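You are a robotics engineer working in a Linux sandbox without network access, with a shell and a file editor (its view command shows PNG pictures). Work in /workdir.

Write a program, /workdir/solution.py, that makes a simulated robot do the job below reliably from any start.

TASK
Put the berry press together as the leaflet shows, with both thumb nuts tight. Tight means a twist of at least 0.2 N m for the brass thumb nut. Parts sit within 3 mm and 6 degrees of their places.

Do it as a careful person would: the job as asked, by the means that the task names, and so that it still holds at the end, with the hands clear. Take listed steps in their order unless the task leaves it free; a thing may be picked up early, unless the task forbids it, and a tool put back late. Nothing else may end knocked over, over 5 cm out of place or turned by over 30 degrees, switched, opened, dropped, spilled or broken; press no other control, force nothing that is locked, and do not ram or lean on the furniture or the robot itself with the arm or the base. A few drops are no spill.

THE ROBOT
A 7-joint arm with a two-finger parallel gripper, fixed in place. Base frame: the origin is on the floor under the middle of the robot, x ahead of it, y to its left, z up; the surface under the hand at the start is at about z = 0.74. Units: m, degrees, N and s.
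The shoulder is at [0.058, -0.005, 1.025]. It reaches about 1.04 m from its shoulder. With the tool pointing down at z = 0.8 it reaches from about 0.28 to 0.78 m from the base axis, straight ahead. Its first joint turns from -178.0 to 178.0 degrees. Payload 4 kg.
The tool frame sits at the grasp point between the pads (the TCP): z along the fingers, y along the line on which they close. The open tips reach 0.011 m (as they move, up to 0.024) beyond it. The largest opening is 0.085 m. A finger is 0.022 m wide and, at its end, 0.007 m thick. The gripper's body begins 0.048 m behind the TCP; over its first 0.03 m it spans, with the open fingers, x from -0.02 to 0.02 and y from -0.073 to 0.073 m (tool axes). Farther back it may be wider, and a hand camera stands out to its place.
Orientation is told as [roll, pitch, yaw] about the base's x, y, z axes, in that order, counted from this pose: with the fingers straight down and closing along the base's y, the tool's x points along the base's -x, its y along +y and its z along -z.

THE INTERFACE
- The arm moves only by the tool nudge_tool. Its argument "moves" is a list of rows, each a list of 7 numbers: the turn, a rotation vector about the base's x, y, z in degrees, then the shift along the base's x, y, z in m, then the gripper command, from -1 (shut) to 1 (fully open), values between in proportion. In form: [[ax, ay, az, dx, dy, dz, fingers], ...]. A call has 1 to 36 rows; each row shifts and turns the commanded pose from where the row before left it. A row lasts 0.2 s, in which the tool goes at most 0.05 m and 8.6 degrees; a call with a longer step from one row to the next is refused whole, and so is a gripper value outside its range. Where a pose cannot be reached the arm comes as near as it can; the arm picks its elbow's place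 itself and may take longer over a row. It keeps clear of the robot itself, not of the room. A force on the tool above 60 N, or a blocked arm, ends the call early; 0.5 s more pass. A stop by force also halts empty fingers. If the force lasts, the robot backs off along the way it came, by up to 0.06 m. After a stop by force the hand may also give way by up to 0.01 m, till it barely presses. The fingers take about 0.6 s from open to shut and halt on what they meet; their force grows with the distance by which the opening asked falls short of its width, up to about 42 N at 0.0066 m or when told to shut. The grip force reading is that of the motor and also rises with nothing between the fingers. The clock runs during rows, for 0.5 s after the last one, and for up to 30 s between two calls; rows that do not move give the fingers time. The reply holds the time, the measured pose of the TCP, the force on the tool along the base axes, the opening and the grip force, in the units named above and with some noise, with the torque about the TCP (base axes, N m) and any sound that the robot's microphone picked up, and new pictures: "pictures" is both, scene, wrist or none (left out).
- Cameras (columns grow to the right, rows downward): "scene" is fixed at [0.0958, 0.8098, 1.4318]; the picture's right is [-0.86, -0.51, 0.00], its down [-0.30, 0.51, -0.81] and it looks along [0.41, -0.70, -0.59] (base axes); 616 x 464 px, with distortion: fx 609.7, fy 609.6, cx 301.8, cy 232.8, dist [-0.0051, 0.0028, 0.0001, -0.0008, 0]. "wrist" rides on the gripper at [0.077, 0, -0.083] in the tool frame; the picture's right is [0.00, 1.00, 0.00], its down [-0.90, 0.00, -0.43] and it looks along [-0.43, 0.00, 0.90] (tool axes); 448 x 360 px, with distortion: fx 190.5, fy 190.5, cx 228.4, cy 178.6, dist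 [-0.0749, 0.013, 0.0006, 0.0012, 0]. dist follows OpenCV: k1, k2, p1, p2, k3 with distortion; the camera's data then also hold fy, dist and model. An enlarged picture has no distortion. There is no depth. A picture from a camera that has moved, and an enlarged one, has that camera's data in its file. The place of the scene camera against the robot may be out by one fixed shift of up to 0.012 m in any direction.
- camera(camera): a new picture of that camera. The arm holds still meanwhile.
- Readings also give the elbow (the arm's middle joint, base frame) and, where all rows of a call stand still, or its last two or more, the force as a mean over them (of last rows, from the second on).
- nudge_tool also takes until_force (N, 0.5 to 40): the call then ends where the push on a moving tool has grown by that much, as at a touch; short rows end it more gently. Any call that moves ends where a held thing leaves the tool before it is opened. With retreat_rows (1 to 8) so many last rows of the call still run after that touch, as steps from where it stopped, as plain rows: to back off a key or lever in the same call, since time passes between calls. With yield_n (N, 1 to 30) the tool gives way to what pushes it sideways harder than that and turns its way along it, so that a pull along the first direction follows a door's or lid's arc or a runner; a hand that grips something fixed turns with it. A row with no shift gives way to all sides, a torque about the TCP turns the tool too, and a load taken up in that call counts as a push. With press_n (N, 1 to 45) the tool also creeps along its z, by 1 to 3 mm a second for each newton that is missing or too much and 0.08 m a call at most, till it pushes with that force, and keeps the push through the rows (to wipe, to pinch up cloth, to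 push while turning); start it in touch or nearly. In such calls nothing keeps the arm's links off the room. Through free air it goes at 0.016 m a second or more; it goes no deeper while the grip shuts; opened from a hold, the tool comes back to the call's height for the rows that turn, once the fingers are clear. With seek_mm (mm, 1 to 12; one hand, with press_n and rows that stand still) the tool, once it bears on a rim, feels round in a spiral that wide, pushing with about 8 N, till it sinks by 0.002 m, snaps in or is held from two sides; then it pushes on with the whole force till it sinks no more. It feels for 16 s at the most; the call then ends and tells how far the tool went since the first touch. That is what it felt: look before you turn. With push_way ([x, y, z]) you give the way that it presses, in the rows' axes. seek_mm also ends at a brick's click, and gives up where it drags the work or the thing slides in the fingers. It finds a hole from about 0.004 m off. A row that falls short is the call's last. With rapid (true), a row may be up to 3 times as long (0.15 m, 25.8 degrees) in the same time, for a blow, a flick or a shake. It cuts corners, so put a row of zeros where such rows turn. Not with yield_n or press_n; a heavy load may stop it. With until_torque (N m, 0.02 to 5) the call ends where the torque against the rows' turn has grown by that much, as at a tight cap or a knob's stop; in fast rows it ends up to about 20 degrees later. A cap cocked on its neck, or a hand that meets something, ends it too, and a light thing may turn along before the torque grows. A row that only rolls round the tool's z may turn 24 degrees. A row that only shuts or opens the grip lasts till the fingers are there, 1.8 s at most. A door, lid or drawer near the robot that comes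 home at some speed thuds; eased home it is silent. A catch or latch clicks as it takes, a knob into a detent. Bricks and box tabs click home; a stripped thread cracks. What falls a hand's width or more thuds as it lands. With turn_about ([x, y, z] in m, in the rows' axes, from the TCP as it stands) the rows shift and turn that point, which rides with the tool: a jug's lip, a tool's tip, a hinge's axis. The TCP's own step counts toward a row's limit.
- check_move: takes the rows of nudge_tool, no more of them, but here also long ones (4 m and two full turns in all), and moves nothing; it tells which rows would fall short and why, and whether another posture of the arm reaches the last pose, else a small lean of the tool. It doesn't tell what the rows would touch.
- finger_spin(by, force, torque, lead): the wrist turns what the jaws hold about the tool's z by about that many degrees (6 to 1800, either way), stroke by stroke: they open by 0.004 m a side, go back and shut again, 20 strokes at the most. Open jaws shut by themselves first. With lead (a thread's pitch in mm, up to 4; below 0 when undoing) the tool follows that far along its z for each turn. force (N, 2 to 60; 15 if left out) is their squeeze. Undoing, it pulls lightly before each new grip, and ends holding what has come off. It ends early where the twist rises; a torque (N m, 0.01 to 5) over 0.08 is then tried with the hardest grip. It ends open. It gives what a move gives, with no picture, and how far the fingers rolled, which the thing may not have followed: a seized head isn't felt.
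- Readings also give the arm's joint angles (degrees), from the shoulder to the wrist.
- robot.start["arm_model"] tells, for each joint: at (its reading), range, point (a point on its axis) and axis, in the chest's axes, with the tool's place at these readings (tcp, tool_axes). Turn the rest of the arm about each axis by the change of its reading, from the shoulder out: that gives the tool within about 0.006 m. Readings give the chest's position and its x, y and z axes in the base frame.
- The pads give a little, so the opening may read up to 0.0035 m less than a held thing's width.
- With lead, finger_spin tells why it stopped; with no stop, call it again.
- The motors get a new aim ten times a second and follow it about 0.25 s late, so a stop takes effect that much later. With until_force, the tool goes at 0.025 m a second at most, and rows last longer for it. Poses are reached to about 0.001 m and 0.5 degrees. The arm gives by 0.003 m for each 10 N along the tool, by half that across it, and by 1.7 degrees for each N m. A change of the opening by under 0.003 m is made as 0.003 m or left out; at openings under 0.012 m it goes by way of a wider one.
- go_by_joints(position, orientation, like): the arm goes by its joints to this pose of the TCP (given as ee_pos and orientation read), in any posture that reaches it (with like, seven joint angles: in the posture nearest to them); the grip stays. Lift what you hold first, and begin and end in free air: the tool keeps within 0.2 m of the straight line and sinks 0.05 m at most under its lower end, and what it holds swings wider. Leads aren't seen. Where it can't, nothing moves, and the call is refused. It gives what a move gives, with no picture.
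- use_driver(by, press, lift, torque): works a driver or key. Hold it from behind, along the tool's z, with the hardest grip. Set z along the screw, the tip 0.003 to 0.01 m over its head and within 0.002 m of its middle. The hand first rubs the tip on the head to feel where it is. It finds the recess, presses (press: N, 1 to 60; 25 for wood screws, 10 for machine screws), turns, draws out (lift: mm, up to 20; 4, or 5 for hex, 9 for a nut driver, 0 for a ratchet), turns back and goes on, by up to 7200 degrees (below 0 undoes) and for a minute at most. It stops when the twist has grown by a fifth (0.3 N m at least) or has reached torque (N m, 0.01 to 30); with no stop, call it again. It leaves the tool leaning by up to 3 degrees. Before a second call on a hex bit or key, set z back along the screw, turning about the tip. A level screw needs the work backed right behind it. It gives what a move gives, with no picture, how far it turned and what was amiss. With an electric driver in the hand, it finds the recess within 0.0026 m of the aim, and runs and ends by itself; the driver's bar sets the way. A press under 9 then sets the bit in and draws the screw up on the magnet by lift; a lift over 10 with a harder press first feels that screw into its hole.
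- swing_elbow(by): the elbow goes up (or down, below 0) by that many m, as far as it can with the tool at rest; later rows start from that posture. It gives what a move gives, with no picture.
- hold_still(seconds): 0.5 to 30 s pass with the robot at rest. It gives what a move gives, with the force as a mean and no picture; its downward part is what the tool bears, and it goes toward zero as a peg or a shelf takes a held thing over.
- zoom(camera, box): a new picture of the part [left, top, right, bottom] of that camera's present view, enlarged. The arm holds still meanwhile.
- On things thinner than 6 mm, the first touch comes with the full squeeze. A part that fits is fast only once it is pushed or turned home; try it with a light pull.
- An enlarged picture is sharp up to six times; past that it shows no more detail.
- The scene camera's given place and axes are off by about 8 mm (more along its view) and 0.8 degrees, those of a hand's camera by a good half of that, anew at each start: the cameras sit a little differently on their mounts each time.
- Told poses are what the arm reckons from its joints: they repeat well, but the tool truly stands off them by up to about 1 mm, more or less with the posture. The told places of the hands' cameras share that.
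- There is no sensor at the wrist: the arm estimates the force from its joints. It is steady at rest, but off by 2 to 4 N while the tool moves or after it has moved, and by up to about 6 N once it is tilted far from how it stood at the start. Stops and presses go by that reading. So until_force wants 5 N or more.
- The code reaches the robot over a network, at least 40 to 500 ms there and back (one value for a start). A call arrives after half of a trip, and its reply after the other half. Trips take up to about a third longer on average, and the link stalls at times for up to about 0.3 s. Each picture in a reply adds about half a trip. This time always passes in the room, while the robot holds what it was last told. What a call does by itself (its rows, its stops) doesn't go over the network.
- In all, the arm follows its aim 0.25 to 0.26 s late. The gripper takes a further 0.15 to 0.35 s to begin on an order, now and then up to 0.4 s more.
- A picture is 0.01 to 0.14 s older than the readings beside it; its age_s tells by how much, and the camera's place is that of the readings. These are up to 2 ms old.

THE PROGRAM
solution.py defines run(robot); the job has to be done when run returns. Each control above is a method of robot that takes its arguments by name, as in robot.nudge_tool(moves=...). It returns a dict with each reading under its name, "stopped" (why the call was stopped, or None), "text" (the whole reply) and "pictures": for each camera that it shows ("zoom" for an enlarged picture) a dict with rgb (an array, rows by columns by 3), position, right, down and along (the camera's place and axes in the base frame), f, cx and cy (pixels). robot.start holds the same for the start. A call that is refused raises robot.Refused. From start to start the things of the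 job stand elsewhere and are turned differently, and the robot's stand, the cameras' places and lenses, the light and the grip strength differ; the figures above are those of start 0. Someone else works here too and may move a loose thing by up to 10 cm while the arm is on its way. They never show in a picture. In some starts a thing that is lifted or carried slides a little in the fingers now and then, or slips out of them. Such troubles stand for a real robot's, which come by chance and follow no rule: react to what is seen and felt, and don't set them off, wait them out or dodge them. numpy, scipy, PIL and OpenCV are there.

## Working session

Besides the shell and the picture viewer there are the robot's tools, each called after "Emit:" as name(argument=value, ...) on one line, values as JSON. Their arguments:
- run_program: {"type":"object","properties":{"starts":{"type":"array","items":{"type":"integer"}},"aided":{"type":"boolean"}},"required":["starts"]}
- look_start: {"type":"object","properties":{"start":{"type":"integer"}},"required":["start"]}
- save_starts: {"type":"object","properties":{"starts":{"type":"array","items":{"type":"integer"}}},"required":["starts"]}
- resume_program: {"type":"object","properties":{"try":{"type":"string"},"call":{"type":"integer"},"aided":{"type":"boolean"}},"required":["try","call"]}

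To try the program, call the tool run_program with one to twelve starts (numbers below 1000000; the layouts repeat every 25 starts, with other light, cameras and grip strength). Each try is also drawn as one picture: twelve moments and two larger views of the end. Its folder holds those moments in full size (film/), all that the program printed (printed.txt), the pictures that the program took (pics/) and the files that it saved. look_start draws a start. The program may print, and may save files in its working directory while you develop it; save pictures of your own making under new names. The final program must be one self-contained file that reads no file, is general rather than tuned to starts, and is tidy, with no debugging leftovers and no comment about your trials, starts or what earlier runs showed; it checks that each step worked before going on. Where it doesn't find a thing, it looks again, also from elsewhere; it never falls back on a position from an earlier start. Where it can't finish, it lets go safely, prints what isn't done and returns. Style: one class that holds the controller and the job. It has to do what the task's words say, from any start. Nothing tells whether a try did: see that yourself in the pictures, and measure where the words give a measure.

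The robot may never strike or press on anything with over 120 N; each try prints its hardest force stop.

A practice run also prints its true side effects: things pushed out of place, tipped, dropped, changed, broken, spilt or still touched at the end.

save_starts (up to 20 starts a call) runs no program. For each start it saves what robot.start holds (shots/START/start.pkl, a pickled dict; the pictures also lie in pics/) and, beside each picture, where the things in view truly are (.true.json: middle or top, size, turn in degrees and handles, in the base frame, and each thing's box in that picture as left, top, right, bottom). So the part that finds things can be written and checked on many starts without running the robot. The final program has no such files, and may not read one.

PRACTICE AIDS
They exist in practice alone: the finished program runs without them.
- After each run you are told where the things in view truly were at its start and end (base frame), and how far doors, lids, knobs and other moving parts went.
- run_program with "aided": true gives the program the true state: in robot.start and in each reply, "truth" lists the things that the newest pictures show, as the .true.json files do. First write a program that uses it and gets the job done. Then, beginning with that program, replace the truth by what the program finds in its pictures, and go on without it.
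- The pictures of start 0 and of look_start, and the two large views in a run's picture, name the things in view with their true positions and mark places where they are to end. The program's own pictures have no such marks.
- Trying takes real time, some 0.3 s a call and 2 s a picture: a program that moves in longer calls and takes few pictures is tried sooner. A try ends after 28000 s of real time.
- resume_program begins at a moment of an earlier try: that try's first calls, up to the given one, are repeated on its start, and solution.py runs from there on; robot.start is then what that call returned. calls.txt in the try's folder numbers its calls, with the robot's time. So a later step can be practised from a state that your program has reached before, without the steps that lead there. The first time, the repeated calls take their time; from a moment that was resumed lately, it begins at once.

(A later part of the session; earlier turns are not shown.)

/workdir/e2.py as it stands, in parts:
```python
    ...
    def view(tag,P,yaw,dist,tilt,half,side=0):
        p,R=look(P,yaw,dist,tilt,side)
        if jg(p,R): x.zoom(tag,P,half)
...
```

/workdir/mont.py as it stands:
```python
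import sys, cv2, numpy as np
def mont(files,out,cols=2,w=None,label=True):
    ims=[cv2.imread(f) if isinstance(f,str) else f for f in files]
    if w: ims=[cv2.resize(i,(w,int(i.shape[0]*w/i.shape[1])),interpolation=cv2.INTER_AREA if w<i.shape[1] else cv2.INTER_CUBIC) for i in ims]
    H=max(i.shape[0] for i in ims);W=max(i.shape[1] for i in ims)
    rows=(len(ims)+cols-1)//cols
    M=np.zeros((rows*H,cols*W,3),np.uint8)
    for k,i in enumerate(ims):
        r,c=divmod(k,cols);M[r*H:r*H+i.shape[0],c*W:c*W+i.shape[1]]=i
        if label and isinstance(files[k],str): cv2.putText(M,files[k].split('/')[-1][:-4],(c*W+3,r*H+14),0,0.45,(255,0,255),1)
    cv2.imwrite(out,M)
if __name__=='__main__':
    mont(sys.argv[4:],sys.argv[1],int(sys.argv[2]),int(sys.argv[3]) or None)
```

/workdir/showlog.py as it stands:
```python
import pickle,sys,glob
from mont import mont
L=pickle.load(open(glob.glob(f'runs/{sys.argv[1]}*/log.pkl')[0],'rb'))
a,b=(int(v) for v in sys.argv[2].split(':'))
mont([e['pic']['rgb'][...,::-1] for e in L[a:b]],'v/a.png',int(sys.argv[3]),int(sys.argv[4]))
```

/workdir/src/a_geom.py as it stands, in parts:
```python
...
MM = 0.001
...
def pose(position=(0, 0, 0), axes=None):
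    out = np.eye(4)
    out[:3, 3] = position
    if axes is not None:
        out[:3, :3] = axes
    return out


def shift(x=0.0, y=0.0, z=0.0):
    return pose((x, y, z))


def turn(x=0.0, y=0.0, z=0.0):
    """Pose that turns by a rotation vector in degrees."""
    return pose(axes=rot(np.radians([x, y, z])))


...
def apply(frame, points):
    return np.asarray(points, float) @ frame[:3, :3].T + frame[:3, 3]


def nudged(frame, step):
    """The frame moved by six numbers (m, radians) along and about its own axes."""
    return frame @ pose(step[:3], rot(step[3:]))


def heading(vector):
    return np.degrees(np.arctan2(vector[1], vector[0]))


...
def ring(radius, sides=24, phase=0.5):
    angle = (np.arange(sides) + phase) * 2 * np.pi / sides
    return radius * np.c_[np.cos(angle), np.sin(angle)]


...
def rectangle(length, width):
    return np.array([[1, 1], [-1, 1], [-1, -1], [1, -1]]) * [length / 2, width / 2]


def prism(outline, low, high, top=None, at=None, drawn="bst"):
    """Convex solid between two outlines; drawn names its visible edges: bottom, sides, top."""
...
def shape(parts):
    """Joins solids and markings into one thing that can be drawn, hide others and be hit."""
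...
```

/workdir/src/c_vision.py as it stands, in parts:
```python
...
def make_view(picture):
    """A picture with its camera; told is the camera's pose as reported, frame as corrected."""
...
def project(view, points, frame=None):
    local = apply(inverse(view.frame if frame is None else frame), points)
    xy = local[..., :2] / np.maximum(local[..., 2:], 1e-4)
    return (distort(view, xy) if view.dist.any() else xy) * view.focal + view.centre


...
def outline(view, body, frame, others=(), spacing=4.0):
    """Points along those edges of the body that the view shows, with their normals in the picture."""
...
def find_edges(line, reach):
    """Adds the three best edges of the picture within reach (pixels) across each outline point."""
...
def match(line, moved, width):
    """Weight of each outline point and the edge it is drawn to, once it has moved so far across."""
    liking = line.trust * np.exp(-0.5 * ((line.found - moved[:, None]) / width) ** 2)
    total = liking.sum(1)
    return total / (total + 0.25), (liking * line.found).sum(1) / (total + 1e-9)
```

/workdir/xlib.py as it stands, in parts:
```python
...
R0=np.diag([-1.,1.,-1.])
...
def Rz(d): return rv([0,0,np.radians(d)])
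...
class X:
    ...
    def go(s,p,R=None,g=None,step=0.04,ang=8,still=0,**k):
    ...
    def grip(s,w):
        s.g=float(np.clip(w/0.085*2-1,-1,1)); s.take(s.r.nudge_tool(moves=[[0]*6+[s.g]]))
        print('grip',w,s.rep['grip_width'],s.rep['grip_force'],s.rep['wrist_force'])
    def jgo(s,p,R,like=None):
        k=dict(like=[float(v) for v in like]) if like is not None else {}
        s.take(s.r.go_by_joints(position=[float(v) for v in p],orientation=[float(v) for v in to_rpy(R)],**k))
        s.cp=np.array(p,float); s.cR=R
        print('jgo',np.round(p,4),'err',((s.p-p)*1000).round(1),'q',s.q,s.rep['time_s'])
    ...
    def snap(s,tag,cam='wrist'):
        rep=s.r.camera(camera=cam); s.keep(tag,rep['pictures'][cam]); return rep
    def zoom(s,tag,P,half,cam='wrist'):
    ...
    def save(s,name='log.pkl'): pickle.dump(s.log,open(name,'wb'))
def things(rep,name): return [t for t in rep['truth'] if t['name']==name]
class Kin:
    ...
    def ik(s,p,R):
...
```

```bash
cd /workdir && head -20 runs/011_start0/printed.txt | cut -c1-600; cat runs/011_start0/calls.txt | tail -15; grep -o '"berry[^}]*' -r runs/011_start0/pics | head -3; ls runs/011_start0/pics; python3 showlog.py 011_start0 0:4 4 450
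```

```text
{'stopped': 'the twist at the wrist rose to the torque asked for', 'time_s': 281.6, 'ee_pos': [0.7265, 0.0892, 0.9307], 'orientation': [0.4, -0.3, 167.5], 'wrist_force': [0.9, 0.1, -0.8], 'mean force': [0.87, 0.09, -0.78], 'torque': [-0.08, 0.11, -0.08], 'grip_width': 0.0415, 'grip_force': 0.0, 'joint angles': [8.0, 58.8, 1.5, 31.6, -1.0, 90.0, -19.7], 'fingers rolled': 1.0, 'strokes': 2}
21]
chest position: [0.0001, 0.0001, 1.0248]
chest axes: [[1.0, 0.0, 0.0], [0.0, 1.0, 0.0], [0.0, 0.0, 1.0]]
fingers rolled: 1.0
strokes: 2
stopped: the twist at the wrist rose to the torque asked for
{'stopped': 'the twist at the wrist rose to the torque asked for', 'time_s': 293.4, 'ee_pos': [0.7265, 0.0892, 0.9308], 'orientation': [0.2, -0.4, 165.2], 'wrist_force': [0.9, 0.1, 0.4], 'mean force': [0.9, 0.15, 0.39], 'torque': [-0.13, 0.05, -0.06], 'grip_width': 0.0415, 'grip_force': 0.2, 'joint angles': [8.0, 58.8, 1.8, 31.6, -1.5, 90.0, -21.8], 'fingers rolled': 1.0, 'strokes': 2}
21]
chest position: [0.0001, 0.0001, 1.0248]
chest axes: [[1.0, 0.0, 0.0], [0.0, 1.0, 0.0], [0.0, 0.0, 1.0]]
fingers rolled: 1.0
strokes: 2
stopped: the twist at the wrist rose to the torque asked for
grip 0.0 0.0272 41.8 [1.0, 0.1, 0.8]
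{'stopped': None, 'time_s': 295.6, 'ee_pos': [0.7265, 0.0892, 0.9309], 'orientation': [0.2, -0.3, 165.2], 'wrist_force': [1.0, 0.1, 0.8], 'mean force': [0.96, 0.07, 0.51], 'torque': [-0.18, 0.19, -0.07], 'grip_width': 0.0272, 'grip_force': 41.8, 'joint angles': [8.0, 58.8, 1.8, 31.6, -1.5, 90.0, -21.8], "joints allow a turn about the tool's z of": [160.0, -210.0]}
{'stopped': 'stopped in row 3: the torque grew by the amount asked; the commanded pose is now the measured one', 'time_s': 296.9, 'ee_pos': [0.7264, 0.0892, 0.9309], 'orientation': [0.2, -0.4, 162.4], 'wrist_force': [1.3, 0.5, 0.7], 'torque': [-0.13, 0.26, -0.05], 'grip_width': 0.0275, 'grip_force': 41.7, 'joint angles': [8.0, 58.8, 2.2, 31.6, -1.9, 90.0, -24.5], "joints allow a turn about the tool's z of": [160.0, -210.0], 'stopped in row 3': 'the torque grew by the amount asked; the commanded pose is now the measured one'}
{'stopped': 'stopped in row 3: the torque grew by the amount asked; the commanded pose is now the measured one', 'time_s': 298.0, 'ee_pos': [0.7264, 0.0892, 0.9308], 'orientation': [0.2, -0.4, 161.3], 'wrist_force': [1.4, -0.1, 1.3], 'torque': [0.04, 0.12, -0.06], 'grip_width': 0.0275, 'grip_force': 41.9, 'joint angles': [8.1, 58.8, 2.3, 31.6, -2.0, 90.0, -25.5], "joints allow a turn about the tool's z of": [160.0, -210.0], 'stopped in row 3': 'the torque grew by the amount asked; the commanded pose is now the measured one'}
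{'stopped': None, 'time_s': 299.1, 'ee_pos': [0.7264, 0.0892, 0.9309], 'orientation': [0.2, -0.4, 161.4], 'wrist_force': [1.7, 0.1, 1.5], 'mean force': [1.66, 0.02, 1.4], 'torque': [-0.13, 0.31, -0.03], 'grip_width': 0.0275, 'grip_force': 42.3, 'joint angles': [8.1, 58.8, 2.3, 31.6, -2.0, 90.0, -25.4]}
grip 0.042 0.0425 0.0 [1.7, 0.0, 1.1]
65 269.5 s zoom
66 269.6 s camera
67 269.8 s camera
68 281.6 s finger_spin
69 281.7 s zoom
70 281.9 s zoom
71 293.4 s finger_spin
72 293.5 s zoom
73 293.7 s zoom
74 295.6 s nudge_tool
75 296.9 s nudge_tool
76 298.0 s nudge_tool
77 299.1 s hold_still
78 300.3 s nudge_tool
79 301.6 s nudge_tool
086_zoom.json
086_zoom.png
087_scene.json
087_scene.png
088_wrist.json
088_wrist.png
090_zoom.json
090_zoom.png
091_zoom.json
091_zoom.png
094_zoom.json
094_zoom.png
095_zoom.json
095_zoom.png
```

View /workdir/v/a.png

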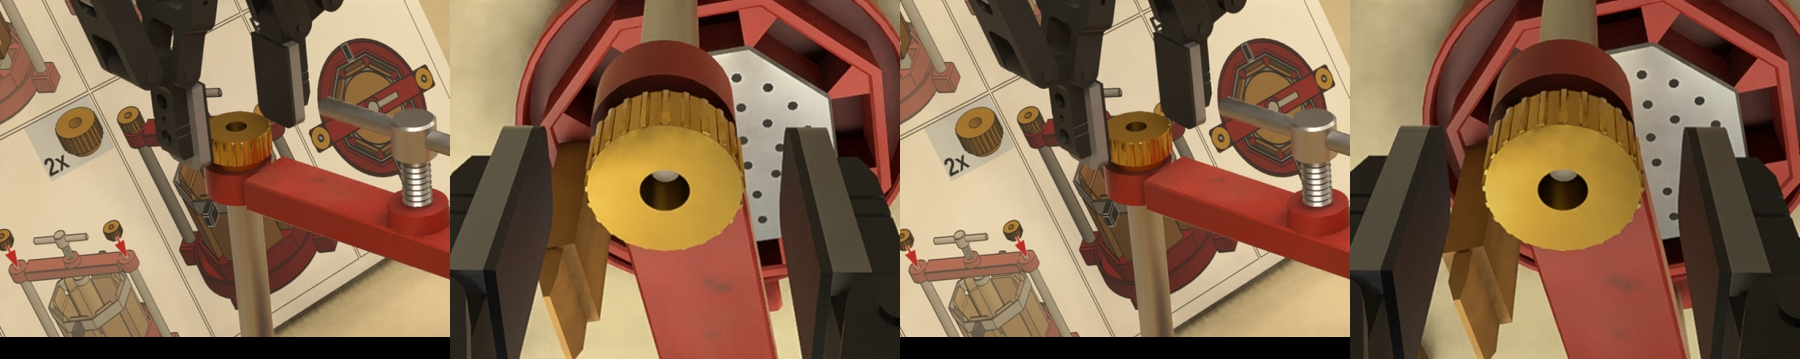

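```bash
cd /workdir
python3 - <<'E'
import json,numpy as np
for s in range(20):
    T={}
    for c in ('scene','wrist'):
        for t in json.load(open(f'shots/{s}/pics/000_{c}.true.json'))['things']: T[(t['name'],tuple(t['centre']))]=t
    p=[t for t in T.values() if t['name']=='press pan'][0]; a=np.radians(p['yaw']); x=np.array([np.cos(a),np.sin(a)]); y=np.array([-x[1],x[0]])
    c=np.array(p['centre'][:2])+0.0105*y
    r=[np.hypot(*(c+k*0.092*x-[0.06,0]))+0.06 for k in (1,-1)]
    l=[t for t in T.values() if t['name']=='press leaflet'][0]
    print(s,c.round(3),p['yaw'],'rods',np.round(r,3),'leaflet',l['centre'][:2],l['yaw'],len(T))
E
```

```text
0 [0.634 0.092] -2.0 rods [0.732 0.552] leaflet [0.893, 0.022] -95.0 16Traceback (most recent call last):
  File "<stdin>", line 9, in <module>
IndexError: list index out of range
```

```bash
cd /workdir && cat > tru.py <<'E'
import json,numpy as np
def truth(s):
    T={}
    for c in ('scene','wrist'):
        for t in json.load(open(f'/workdir/shots/{s%25}/pics/000_{c}.true.json'))['things']: T[(t['name'],tuple(t['centre']))]=t
    return list(T.values())
if __name__=='__main__':
  for s in range(20):
    T=truth(s)
    p=[t for t in T if t['name']=='press pan'][0]; a=np.radians(p['yaw']); x=np.array([np.cos(a),np.sin(a)]); y=np.array([-x[1],x[0]])
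    c=np.array(p['centre'][:2])+0.0105*y
    r=[np.hypot(*(c+k*0.092*x-[0.06,0]))+0.06 for k in (1,-1)]
    l=[(t['centre'][:2],t['yaw']) for t in T if t['name']=='press leaflet']
    print(s,c.round(3),p['yaw'],'rods',np.round(r,3),'leaflet',l,len(T))
E
python3 tru.py; python3 -c "
from tru import *
for t in truth(3): print(t['name'],t['centre'],t['yaw'],t['size'])"
```

```text
0 [0.634 0.092] -2.0 rods [0.732 0.552] leaflet [([0.893, 0.022], -95.0)] 16
1 [ 0.44  -0.508] -139.0 rods [0.708 0.694] leaflet [] 14
2 [ 0.615 -0.03 ] -89.0 rods [0.63  0.617] leaflet [] 15
3 [ 0.68  -0.116] -4.0 rods [0.782 0.599] leaflet [] 14
4 [ 0.605 -0.011] -96.0 rods [0.606 0.621] leaflet [] 15
5 [ 0.557 -0.074] -177.0 rods [0.472 0.653] leaflet [] 14
6 [ 0.588 -0.07 ] 8.0 rods [0.681 0.504] leaflet [] 15
7 [0.62  0.024] -90.0 rods [0.625 0.632] leaflet [] 15
8 [0.705 0.043] -92.0 rods [0.704 0.723] leaflet [] 14
9 [0.691 0.008] -101.0 rods [0.679 0.716] leaflet [] 15
10 [ 0.713 -0.01 ] 5.0 rods [0.805 0.622] leaflet [] 14
11 [ 0.518 -0.09 ] -152.0 rods [0.46  0.601] leaflet [] 14
12 [0.62  0.024] -90.0 rods [0.625 0.632] leaflet [([0.885, -0.037], -90.0)] 16
13 [ 0.647 -0.015] -68.0 rods [0.689 0.617] leaflet [] 14
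14 [0.622 0.094] -5.0 rods [0.719 0.541] leaflet [] 14
15 [0.634 0.061] -89.0 rods [0.637 0.653] leaflet [] 15
16 [ 0.466 -0.102] 61.0 rods [0.511 0.465] leaflet [] 15
17 [ 0.693 -0.136] -180.0 rods [0.618 0.798] leaflet [] 14
18 [ 0.544 -0.376] 127.0 rods [0.585 0.762] leaflet [] 15
19 [ 0.492 -0.079] -123.0 rods [0.472 0.542] leaflet [] 15
press pan [0.679, -0.126, 0.824] -4.0 [0.21, 0.181, 0.169]
oak stave [0.474, 0.257, 0.79] -169.0 [0.034, 0.014, 0.1]
oak stave [0.645, 0.264, 0.79] -101.0 [0.034, 0.014, 0.1]
oak stave [0.471, 0.212, 0.79] -144.0 [0.034, 0.014, 0.1]
oak stave [0.426, -0.042, 0.79] 111.0 [0.034, 0.014, 0.1]
oak stave [0.482, 0.129, 0.79] -86.0 [0.034, 0.014, 0.1]
oak stave [0.504, -0.067, 0.79] -13.0 [0.034, 0.014, 0.1]
oak stave [0.459, -0.148, 0.79] -54.0 [0.034, 0.014, 0.1]
oak stave [0.445, 0.086, 0.79] 178.0 [0.034, 0.014, 0.1]
steel hoop [0.422, -0.319, 0.748] -160.0 [0.119, 0.164, 0.016]
wooden plunger [0.695, 0.08, 0.791] 62.0 [0.087, 0.087, 0.102]
crossbar [0.732, -0.413, 0.769] -64.0 [0.211, 0.027, 0.059]
brass thumb nut [0.525, -0.466, 0.747] -45.0 [0.027, 0.027, 0.015]
brass thumb nut [0.534, -0.534, 0.747] -92.0 [0.027, 0.027, 0.015]
```

```bash
cd /workdir && cat > e8.py <<'E'
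def run(robot):
    x=X(robot); K=Kin(robot.start)
    def jg(p,R):
        q,ok=K.ik(np.array(p),R); assert ok,(p,q); x.jgo(np.array(p),R,q)
    C=np.array([0.68,-0.116,0.74]); A=-4
    def pan(r,a,z): return C+Rz(A+a)@[r,0,z]
    R=Rz(A+90)@R0
    jg(pan(0.092,180,0.26),R); x.grip(0.04); x.go(pan(0.092,180,0.138),step=0.02,still=2); x.zoom('rod',pan(0.092,180,0.13),0.04); x.grip(0.0)
    for d in (0.005,0.01,0.02,0.04,0.065):
        x.go(pan(0.092+d,180,0.138),step=0.004,still=2,until_force=25); print([ (t['centre'],t['yaw'],t['tilt']) for t in things(robot.camera(camera='scene'),'press pan')])
        if x.rep['stopped']: break
    x.grip(0.04); x.go(x.cp+[0,0,0.12]); x.snap('a'); x.save()
E
cat xlib.py e8.py > solution.py
```

```text
(no output)
```

Emit:
run_program(starts=[3], aided=true)

```text
start 3: the program ran to its end; ended at 22 s after 18 calls; force stops 0; side effects: none; picture: runs/012_start3/film.png
truly, at the start (base frame, m): press pan middle [0.679, -0.126, 0.824], turned -4.0 degrees; oak stave middle [0.474, 0.257, 0.79], turned -169.0 degrees; oak stave middle [0.645, 0.264, 0.79], turned -101.0 degrees; oak stave middle [0.471, 0.212, 0.79], turned -144.0 degrees; oak stave middle [0.426, -0.042, 0.79], turned 111.0 degrees; oak stave middle [0.482, 0.129, 0.79], turned -86.0 degrees; oak stave middle [0.504, -0.067, 0.79], turned -13.0 degrees; oak stave middle [0.459, -0.148, 0.79], turned -54.0 degrees; oak stave middle [0.445, 0.086, 0.79], turned 178.0 degrees; steel hoop middle [0.422, -0.319, 0.748], turned -160.0 degrees; wooden plunger middle [0.695, 0.08, 0.791], turned 62.0 degrees; crossbar middle [0.732, -0.413, 0.769], turned -64.0 degrees; brass thumb nut middle [0.525, -0.466, 0.747], turned -45.0 degrees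; brass thumb nut middle [0.534, -0.534, 0.747], turned -92.0 degrees
truly, at the end (base frame, m): press pan middle [0.624, -0.121, 0.824], turned -4.0 degrees; oak stave middle [0.474, 0.257, 0.79], turned -169.0 degrees; oak stave middle [0.645, 0.264, 0.79], turned -101.0 degrees; oak stave middle [0.471, 0.212, 0.79], turned -144.0 degrees; oak stave middle [0.426, -0.042, 0.79], turned 111.0 degrees; oak stave middle [0.482, 0.129, 0.79], turned -86.0 degrees; oak stave middle [0.504, -0.067, 0.79], turned -13.0 degrees; oak stave middle [0.459, -0.148, 0.79], turned -54.0 degrees; oak stave middle [0.445, 0.086, 0.79], turned 178.0 degrees; steel hoop middle [0.422, -0.319, 0.748], turned -160.0 degrees; wooden plunger middle [0.695, 0.08, 0.791], turned 62.0 degrees; crossbar middle [0.732, -0.413, 0.769], turned -64.0 degrees; brass thumb nut middle [0.525, -0.466, 0.747], turned -45.0 degrees; brass thumb nut middle [0.534, -0.534, 0.747], turned -92.0 degrees; stave stand middle [0.55, 0.179, 0.752], turned -90.0 degrees; press leaflet middle [0.939, -0.03, 0.873], turned -90.0 degrees
jgo [ 0.5882 -0.1096  1.    ] err [-0.1  0.1 -0.2] q [-10.5  33.4   2.5  68.9  -1.4  77.7 -81. ] 4.6
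grip 0.04 0.0403 0.0 [0.5, 1.3, -0.7]
go [ 0.5882 -0.1096  0.878 ] err mm [-0.3  0.2  0.3] deg [-0.01 -0.1   0.1 ] q [-11.   39.6   1.5  81.2  -1.1  59.1 -81.2] F [1.0, 1.2, -0.2] w 0.0403 0.1 
grip 0.0 0.0137 27.1 [2.8, 1.1, 0.1]
go [ 0.5832 -0.1092  0.878 ] err mm [ 4.9 -0.4  0.3] deg [-0.04 -0.6   0.1 ] q [-11.   39.3   1.5  81.8  -1.1  58.3 -81.1] F [12.3, 0.0, -0.1] w 0.0137 26.8 
[([0.679, -0.126, 0.824], -4.0, 0)]
go [ 0.5782 -0.1089  0.878 ] err mm [ 7.8 -0.4  0.1] deg [-0.05 -0.7   0.1 ] q [-11.1  38.9   1.5  82.5  -1.2  57.8 -81.1] F [18.8, -1.1, 0.4] w 0.0137 27.0 
[([0.677, -0.126, 0.824], -4.0, 0)]
go [ 0.5683 -0.1082  0.878 ] err mm [ 7.4 -0.3  0.2] deg [-0.05 -0.7   0.1 ] q [-11.2  37.8   1.5  84.9  -1.2  56.7 -80.9] F [18.1, -0.5, -0.7] w 0.0137 27.2 
[([0.667, -0.125, 0.824], -4.0, 0)]
go [ 0.5483 -0.1068  0.878 ] err mm [ 9.1 -0.   0.4] deg [-0.15 -0.69  0.2 ] q [-11.3  35.6   1.6  89.   -1.2  54.7 -80.5] F [21.9, -0.8, -0.8] w 0.0137 26.8 
[([0.649, -0.123, 0.824], -4.0, 0)]
go [ 0.5234 -0.105   0.878 ] err mm [ 9.  -0.2  1.1] deg [-0.05 -0.7   0.2 ] q [-11.7  32.9   1.6  94.2  -1.2  52.2 -79.9] F [20.1, 0.6, -0.5] w 0.0137 26.8 
[([0.624, -0.121, 0.824], -4.0, 0)]
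grip 0.04 0.0403 0.0 [2.8, 1.2, -0.6]
go [ 0.5234 -0.105   0.998 ] err mm [-0.4 -0.9  0. ] deg [-0.2   0.01  0.2 ] q [-11.   24.7   2.9  83.7  -1.1  71.5 -79.8] F [2.0, 1.3, -0.9] w 0.0403 0.0
```

```bash
cd /workdir
python3 - <<'E'
import pickle
from mont import mont
L=pickle.load(open('runs/003_start0/log.pkl','rb')) if __import__('os').path.exists('runs/003_start0/log.pkl') else None
print([(i,e['tag'],e['w']) for i,e in enumerate(L)])
E
```

```text
[(0, 'pan30', 0.0853), (1, 'pan90', 0.0853), (2, 'panw90', 0.0853), (3, 'pan135', 0.0853), (4, 'pan180', 0.0853), (5, 'panw180', 0.0853), (6, 'pan225', 0.0853), (7, 'pan270', 0.0853), (8, 'stave', 0.0853), (9, 'nut', 0.0853), (10, 'hoop', 0.0853), (11, 'bar', 0.0853), (12, 'stand', 0.0853), (13, 'grip0.085', 0.0853), (14, 'gripw0.085', 0.0853), (15, 'grip0.05', 0.05), (16, 'gripw0.05', 0.05), (17, 'grip0.03', 0.0299), (18, 'gripw0.03', 0.0299), (19, 'grip0.014', 0.0139), (20, 'gripw0.014', 0.0139), (21, 'gripside', 0.0139)]
```

```bash
cd /workdir && cat > src/b_parts.py <<'E'
# ---------------------------------------------------------------- the hand, in the tool frame

LENS = np.array([0.077, 0.0, -0.083])
LENS_AXES = np.array([[0, 1, 0], [-0.9021, 0, -0.4316], [-0.4316, 0, 0.9021]]).T
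FULL_OPENING = 0.085


def tip_length(opening):
    """How far the finger tips reach beyond the TCP at this opening."""
    return np.sqrt(0.0575 ** 2 - (opening / 2 - 0.0057) ** 2) - 0.033


def hand_shape(opening):
    half, tip = opening / 2 / MM, tip_length(opening) / MM
    sideways = turn(90) @ turn(y=90)
    parts = [prism(ring(41, 12), -150, -72), prism(ring(50, 12), -330, -150),
             prism(rectangle(40, 84), -80, -48), prism(rectangle(24, 38) - [50, 0], -128, -72),
             prism(rectangle(58, 50) + [68, 0], -115, -72),
             prism(rectangle(75, 96) + [67, 0], -185, -115)]
    finger = np.array([[half, tip], [half + 7.5, tip], [half + 14, tip - 12], [half + 14, tip - 40],
                       [half, tip - 40]])
    links = np.array([[half, tip - 38], [half + 15, tip - 36], [half + 34, tip - 46],
                      [min(half + 46, 73), -52], [45, -80], [2, -80], [2, -50]])
    for side in (sideways, turn(z=180) @ sideways):
        parts += [prism(finger, -11, 11, at=side), prism(links, -19.5, 19.5, at=side)]
    return shape(parts)
E
sed -i 's#for f in.*##' /dev/null; cat > dbg.py <<'E'
import pickle,sys,glob,time
for f in sorted(glob.glob('/workdir/src/*.py')): exec(compile(open(f).read(),f,'exec'))
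from mont import mont
def draw(view,items,k=2,crop=False,colour=(255,255,0),im=None):
    im=cv2.resize(view.rgb[...,::-1],None,fx=k,fy=k,interpolation=cv2.INTER_CUBIC).copy() if im is None else im; allp=[]
    for i,(b,f) in enumerate(items):
        l=outline(view,b,f,[o for j,o in enumerate(items) if j!=i],spacing=5/k)
        for p in l.pixels: cv2.circle(im,tuple(int(round(v*16)) for v in (p+.5)*k-.5),10,colour,-1,cv2.LINE_AA,4)
        allp+=list(l.pixels)
    if crop and allp:
        a=np.maximum(np.min(allp,0)*k-20,0).astype(int);b=(np.max(allp,0)*k+20).astype(int); im=im[a[1]:b[1],a[0]:b[0]]
    return im
def shapefit(views,build,par,frame,free=None,reaches=(12,6,3,2,2),posefree=(0,1,5),vs=0.0003):
    names=[k for k in par if free is None or k in free]; n=len(names); m=len(posefree)
    x=np.r_[[par[k] for k in names],np.zeros(m+3*len(views))]; x0=x.copy()
    def un(x):
        b=build(Record(**{**par,**dict(zip(names,x))})); s=np.zeros(6); s[list(posefree)]=x[n:n+m]*np.array([MM]*3+[0.01]*3)[list(posefree)]
        return b,[shift(*(t*MM))@nudged(frame,s) for t in x[n+m:].reshape(-1,3)],nudged(frame,s)
    for reach in reaches:
        b,F,_=un(x); lines=[find_edges(outline(v,b,f,spacing=3),reach) for v,f in zip(views,F)]
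        def moved(x):
            b,F,_=un(x); return [((project(l.view,apply(f,b.edges[l.edge,0]+l.part[:,None]*(b.edges[l.edge,1]-b.edges[l.edge,0])))-l.pixels)*l.normals).sum(1) for l,f in zip(lines,F)]
        m0=np.concatenate(moved(x)); J=np.array([(np.concatenate(moved(x+0.01*e))-m0)/0.01 for e in np.eye(len(x))]).T
        Lall=Record(found=np.concatenate([l.found for l in lines]),trust=np.concatenate([l.trust for l in lines])); dx=np.zeros(len(x))
        pr=np.r_[np.full(n,1/3.),np.full(m,1/10.),np.full(3*len(views),MM/vs)]**2
        for w in np.geomspace(reach/2,max(reach/5,0.5),8):
            wt,t=match(Lall,J@dx,w); wt=wt/w**2/4; Hs=J.T@(J*wt[:,None])+np.diag(pr); dx=np.linalg.solve(Hs,J.T@(wt*t)-pr*(x-x0))
        x=x+dx
    sd=np.sqrt(np.diag(np.linalg.inv(Hs)))
    print({k:f'{v:.2f}±{s:.2f}' for k,v,s in zip(names,x,sd)}); b,F,f=un(x); print(' pose',f[:3,3].round(4),round(heading(f[:,0]),2))
    return b,F
E
cat > t1.py <<'E'
from dbg import *
L=pickle.load(open('runs/003_start0/log.pkl','rb')); ims=[]
for i in (13,19,21,14,18,20):
    e=L[i]; v=make_view(e['pic']); ims.append(draw(v,[(hand_shape(e['w']),pose(e['p'],e['R']))]))
mont(ims,'v/a.png',3,640)
E
python3 t1.py
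```

```text
sed: couldn't edit /dev/null: not a regular file
```

View /workdir/v/a.png

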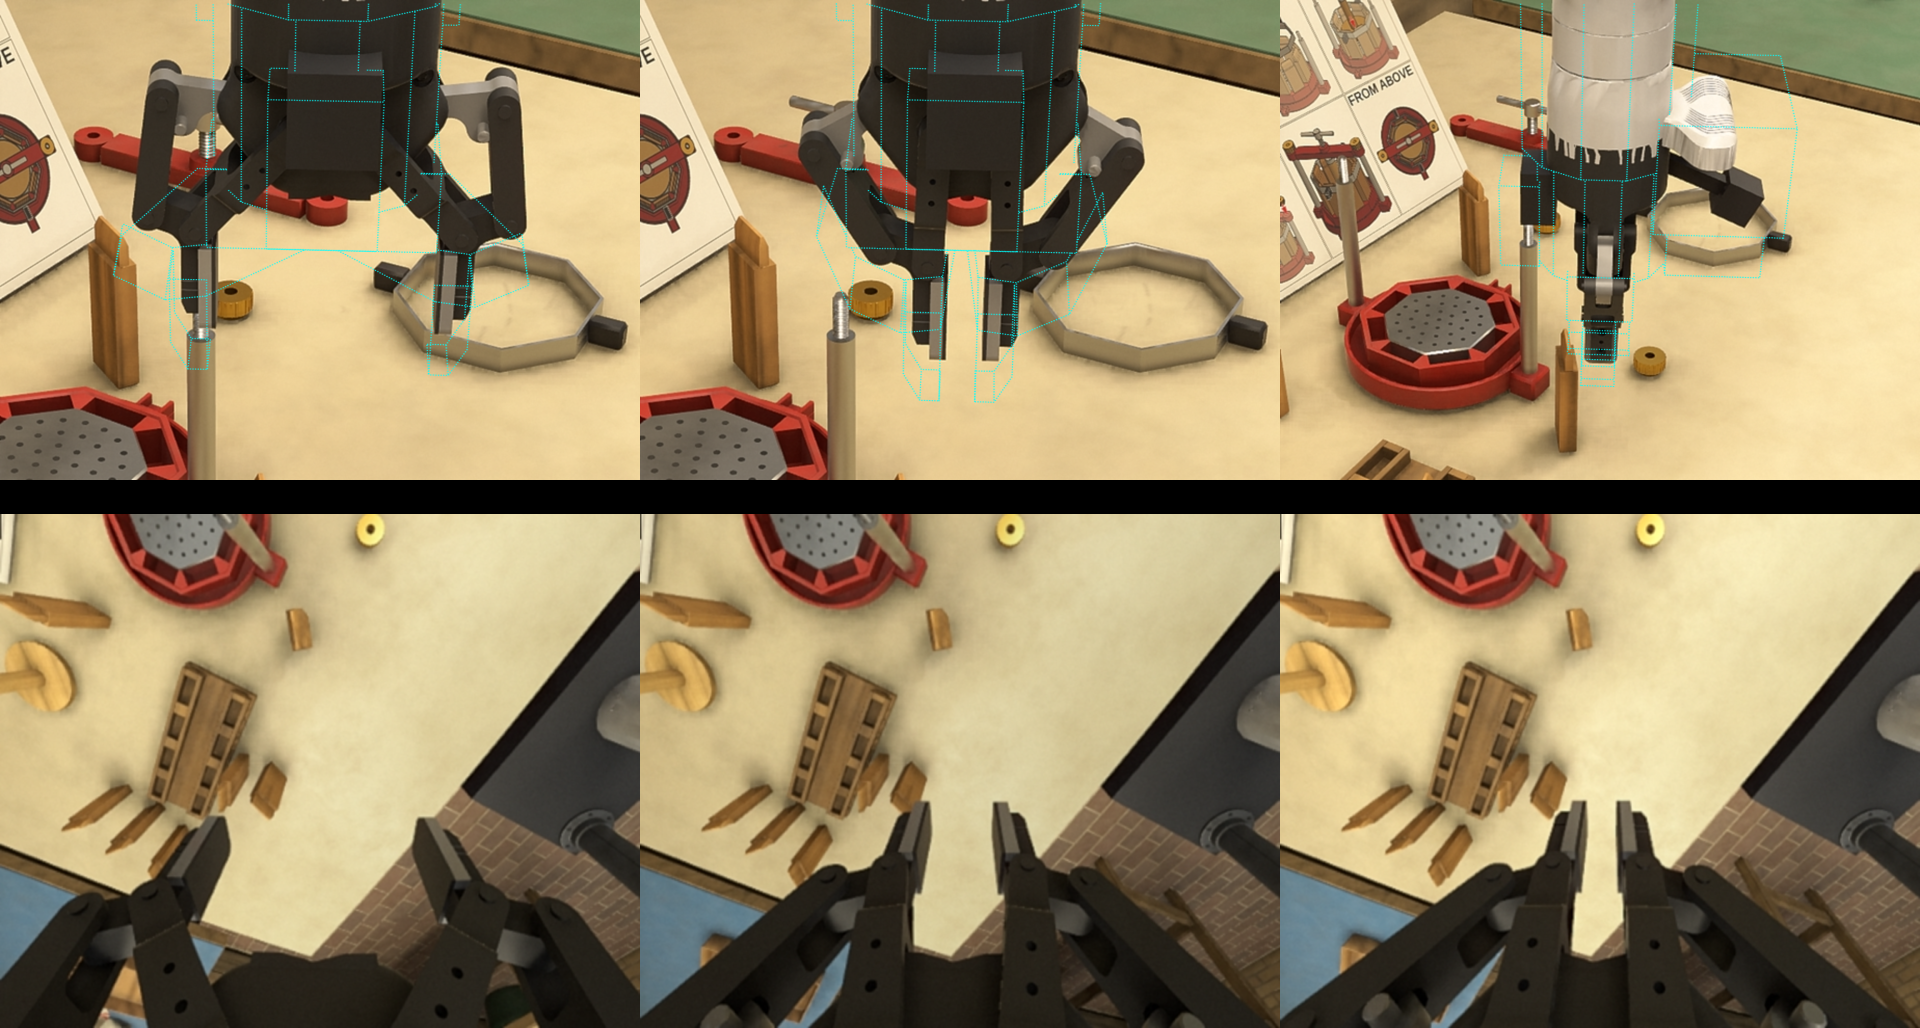

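```bash
cd /workdir && cat > src/b_parts.py <<'E'
# ---------------------------------------------------------------- the hand, in the tool frame

LENS = pose([0.077, 0.0, -0.083],
            np.array([[0, 1, 0], [-0.9021, 0, -0.4316], [-0.4316, 0, 0.9021]]).T)
FULL_OPENING = 0.085


def tip_length(opening):
    """How far the finger tips reach beyond the TCP at this opening."""
    return np.sqrt(0.0575 ** 2 - (opening / 2 - 0.0057) ** 2) - 0.033


@functools.lru_cache(maxsize=None)
def hand_shape(millimetres, whole=True):
    """The hand at an opening: all of it, or only what its own camera can see."""
    half, tip = millimetres / 2, tip_length(millimetres * MM) / MM
    parts = [prism(ring(41, 12), -150, -85), prism(rectangle(44, 76), -100, -66)]
    if whole:
        parts += [prism(ring(48, 12), -330, -150), prism(rectangle(24, 38) - [50, 0], -128, -72),
                  prism(rectangle(62, 40) + [70, 0], -122, -72),
                  prism(rectangle(55, 96) + [57, 0], -185, -125)]
    pad = rectangle(7.5, 38) + [half + 3.75, tip - 19]
    back = np.array([[half + 7, tip - 5], [half + 7, tip - 46], [half + 15, tip - 46], [half + 13.5, tip - 8]])
    inner = np.array([[half, tip - 38], [3, -80], [25, -85], [half + 18, tip - 46], [half + 14, tip - 38]])
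    outer = np.array([[half + 14, tip - 38], [25, -104], [73, -104], [73, -80], [half + 32, tip - 44]])
    for side in (90, -90):
        at = turn(z=side) @ turn(x=90)
        parts += [prism(pad, -11, 11, at=at), prism(back, -9, 9, at=at),
                  prism(inner, -19.5, 19.5, at=at), prism(outer, -14, 14, at=at)]
    return shape(parts)
E
sed -i '1s/.*/import functools\nimport itertools/' src/a_geom.py
cat > t1.py <<'E'
from dbg import *
L=pickle.load(open('runs/003_start0/log.pkl','rb')); ims=[]
for i in (13,19,21,14,18,20):
    e=L[i]; v=make_view(e['pic']); sc=i in(13,19,21)
    if sc: v.frame=nudged(v.told,[0.0,0.0138,0,0,0,0])
    ims.append(draw(v,[(hand_shape(round(e['w']*1000),sc),pose(e['p'],e['R']))]))
mont(ims,'v/a.png',3,640)
E
python3 t1.py
```

```text
(no output)
```

View /workdir/v/a.png

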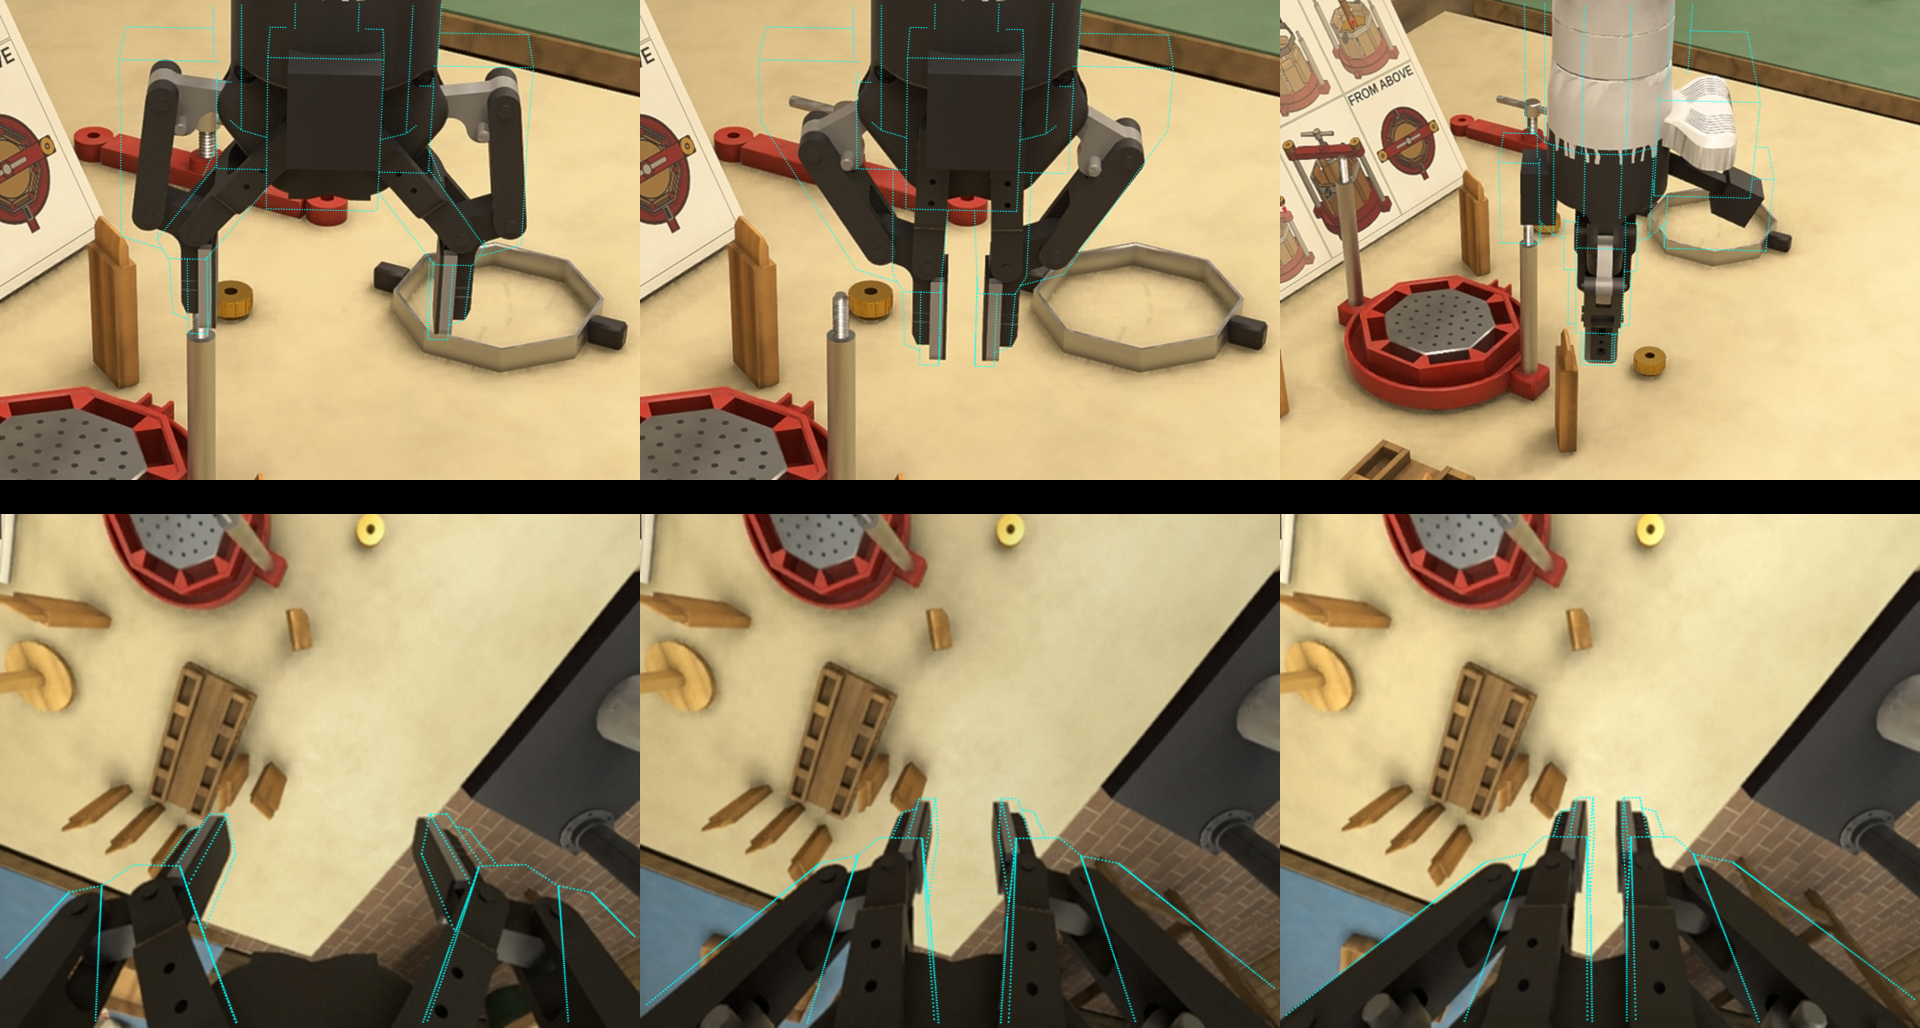

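```bash
cd /workdir && python3 - <<'E'
import pickle,numpy as np
for s in range(20):
    st=pickle.load(open(f'shots/{s}/start.pkl','rb')); m=st['arm_model']; P=np.array(m['point']); c=st['pictures']['scene']
    p,a=np.array(c['position']),np.array(c['along']); h=p+a*(0.74-p[2])/a[2]
    print(s,np.round(st['chest position'],3),np.round(st['chest axes'][0],3),P[0].round(3),[round(float(np.linalg.norm(x)),4) for x in (P[3]-P[1],P[5]-P[3],m['tcp']-P[5])],st['ee_pos'],st['joint angles'],h[:2].round(2))
E
python3 showlog.py 004 0:0 1 100 2>/dev/null; python3 - <<'E'
import pickle,sys
sys.path.insert(0,'/workdir')
from mont import mont
L=pickle.load(open('/workdir/runs/004_start0/log.pkl','rb'))
mont([e['pic']['rgb'][...,::-1] for e in L if e['tag'] in('stand',)][:3]+[e['pic']['rgb'][...,::-1] for e in L if e['tag'] in('hoop',)][:3],'/workdir/v/a.png',3,600)
E
```

```text
0 [0.    0.    1.025] [1. 0. 0.] [ 0.06   0.    -0.128] [0.4208, 0.3145, 0.3095] [0.4883, 0.085, 0.9944] [-21.9, 28.0, -50.1, 90.5, 22.2, 71.9, 148.1] [ 0.58 -0.01]
1 [-0.     0.     1.025] [ 1. -0.  0.] [ 0.06   0.    -0.128] [0.4208, 0.3145, 0.3095] [-0.0556, -0.4575, 1.0545] [-92.8, 22.7, 17.8, 77.0, -6.9, 81.3, -69.7] [ 0.32 -0.47]
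2 [-0.     0.     1.025] [1. 0. 0.] [ 0.06   0.    -0.128] [0.4208, 0.3144, 0.3095] [0.4582, 0.0361, 1.0324] [-38.6, 25.3, -64.0, 91.9, 23.2, 77.5, 151.6] [ 0.6  -0.08]
3 [ 0.    -0.     1.025] [1. 0. 0.] [ 0.06   0.    -0.128] [0.4207, 0.3144, 0.3095] [0.4439, -0.1187, 1.0966] [-2.3, 12.2, 19.5, 83.8, -4.1, 84.7, -158.2] [ 0.71 -0.17]
4 [-0.     0.     1.025] [1. 0. 0.] [ 0.06   0.    -0.128] [0.4208, 0.3144, 0.3095] [0.3459, 0.3031, 1.052] [46.3, 15.1, -0.1, 87.7, 0.0, 77.2, 133.6] [ 0.56 -0.  ]
5 [0.    0.    1.025] [1. 0. 0.] [ 0.06   0.    -0.128] [0.4208, 0.3145, 0.3095] [0.3544, -0.2751, 1.0108] [-37.7, 14.9, 7.2, 95.9, -2.0, 69.4, -134.7] [ 0.52 -0.06]
6 [-0.     0.     1.025] [1. 0. 0.] [ 0.06   0.    -0.128] [0.4208, 0.3145, 0.3095] [0.4559, 0.0415, 1.069] [131.3, -38.1, 85.6, 90.0, 38.0, 92.6, 135.2] [0.6 0. ]
7 [ 0.    -0.     1.025] [1. 0. 0.] [ 0.06   0.    -0.128] [0.4208, 0.3144, 0.3095] [0.5165, 0.1363, 0.9961] [-13.0, 33.6, -50.1, 82.3, 25.8, 76.1, 141.4] [0.55 0.1 ]
8 [-0.     0.     1.025] [1. 0. 0.] [ 0.06   0.    -0.128] [0.4208, 0.3144, 0.3095] [0.4416, -0.3166, 1.0577] [-29.4, 26.0, 17.4, 71.3, -7.6, 83.8, -134.1] [0.52 0.1 ]
9 [-0.     0.     1.025] [1. 0. 0.] [ 0.06   0.    -0.128] [0.4208, 0.3145, 0.3095] [0.449, 0.1376, 1.0045] [-11.9, 22.1, -43.8, 93.7, 16.1, 70.6, 144.8] [ 0.58 -0.03]
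10 [ 0.    -0.     1.025] [1. 0. 0.] [ 0.06   0.    -0.128] [0.4208, 0.3144, 0.3095] [0.4759, -0.2635, 1.0128] [-14.6, 27.7, 29.0, 79.0, -13.4, 76.6, -136.0] [ 0.67 -0.17]
11 [-0.     0.     1.025] [1. 0. 0.] [ 0.06   0.    -0.128] [0.4208, 0.3144, 0.3095] [0.3155, -0.388, 1.0057] [-56.8, 23.0, 0.1, 84.9, -0.1, 71.9, -123.2] [ 0.61 -0.04]
12 [-0.     0.     1.025] [1. 0. 0.] [ 0.06   0.    -0.128] [0.4207, 0.3144, 0.3095] [0.5252, 0.1408, 1.0054] [-11.0, 33.6, -47.9, 79.3, 24.7, 77.8, 142.9] [ 0.56 -0.01]
13 [-0.     0.     1.025] [1. 0. 0.] [ 0.06   0.    -0.128] [0.4208, 0.3144, 0.3095] [0.4292, -0.1646, 1.0948] [-0.8, 13.1, 30.5, 84.0, -6.6, 84.7, -148.8] [ 0.58 -0.1 ]
14 [-0.    -0.     1.025] [1. 0. 0.] [ 0.06   0.    -0.128] [0.4208, 0.3145, 0.3095] [0.4964, -0.2211, 1.0074] [-4.9, 28.5, 36.0, 80.4, -16.9, 76.4, -138.4] [0.5  0.05]
15 [ 0.    -0.     1.025] [1. 0. 0.] [ 0.06   0.    -0.128] [0.4207, 0.3144, 0.3095] [0.2707, 0.3719, 1.0958] [61.5, 15.7, 1.8, 78.8, -0.5, 85.6, 120.2] [0.57 0.07]
16 [-0.     0.     1.025] [1. 0. 0.] [ 0.06   0.    -0.128] [0.4208, 0.3144, 0.3095] [0.4592, 0.0358, 1.0824] [-42.4, 28.2, -75.7, 84.5, 27.3, 88.1, 147.6] [ 0.6  -0.06]
17 [0.    0.    1.025] [1. 0. 0.] [ 0.06   0.    -0.128] [0.4208, 0.3145, 0.3095] [0.3757, -0.2653, 1.005] [-30.3, 16.4, 13.0, 95.1, -3.9, 68.9, -135.8] [ 0.56 -0.22]
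18 [ 0.    -0.     1.025] [ 1. -0.  0.] [ 0.06   0.    -0.128] [0.4207, 0.3145, 0.3095] [0.4777, -0.1097, 1.0852] [8.7, 17.6, 33.5, 80.5, -9.7, 84.7, -155.5] [ 0.45 -0.37]
19 [-0.    -0.     1.025] [1. 0. 0.] [ 0.06   0.    -0.128] [0.4208, 0.3144, 0.3095] [0.4543, 0.0697, 1.0443] [-33.8, 24.8, -64.4, 90.1, 22.7, 79.5, 147.3] [ 0.65 -0.  ]
```

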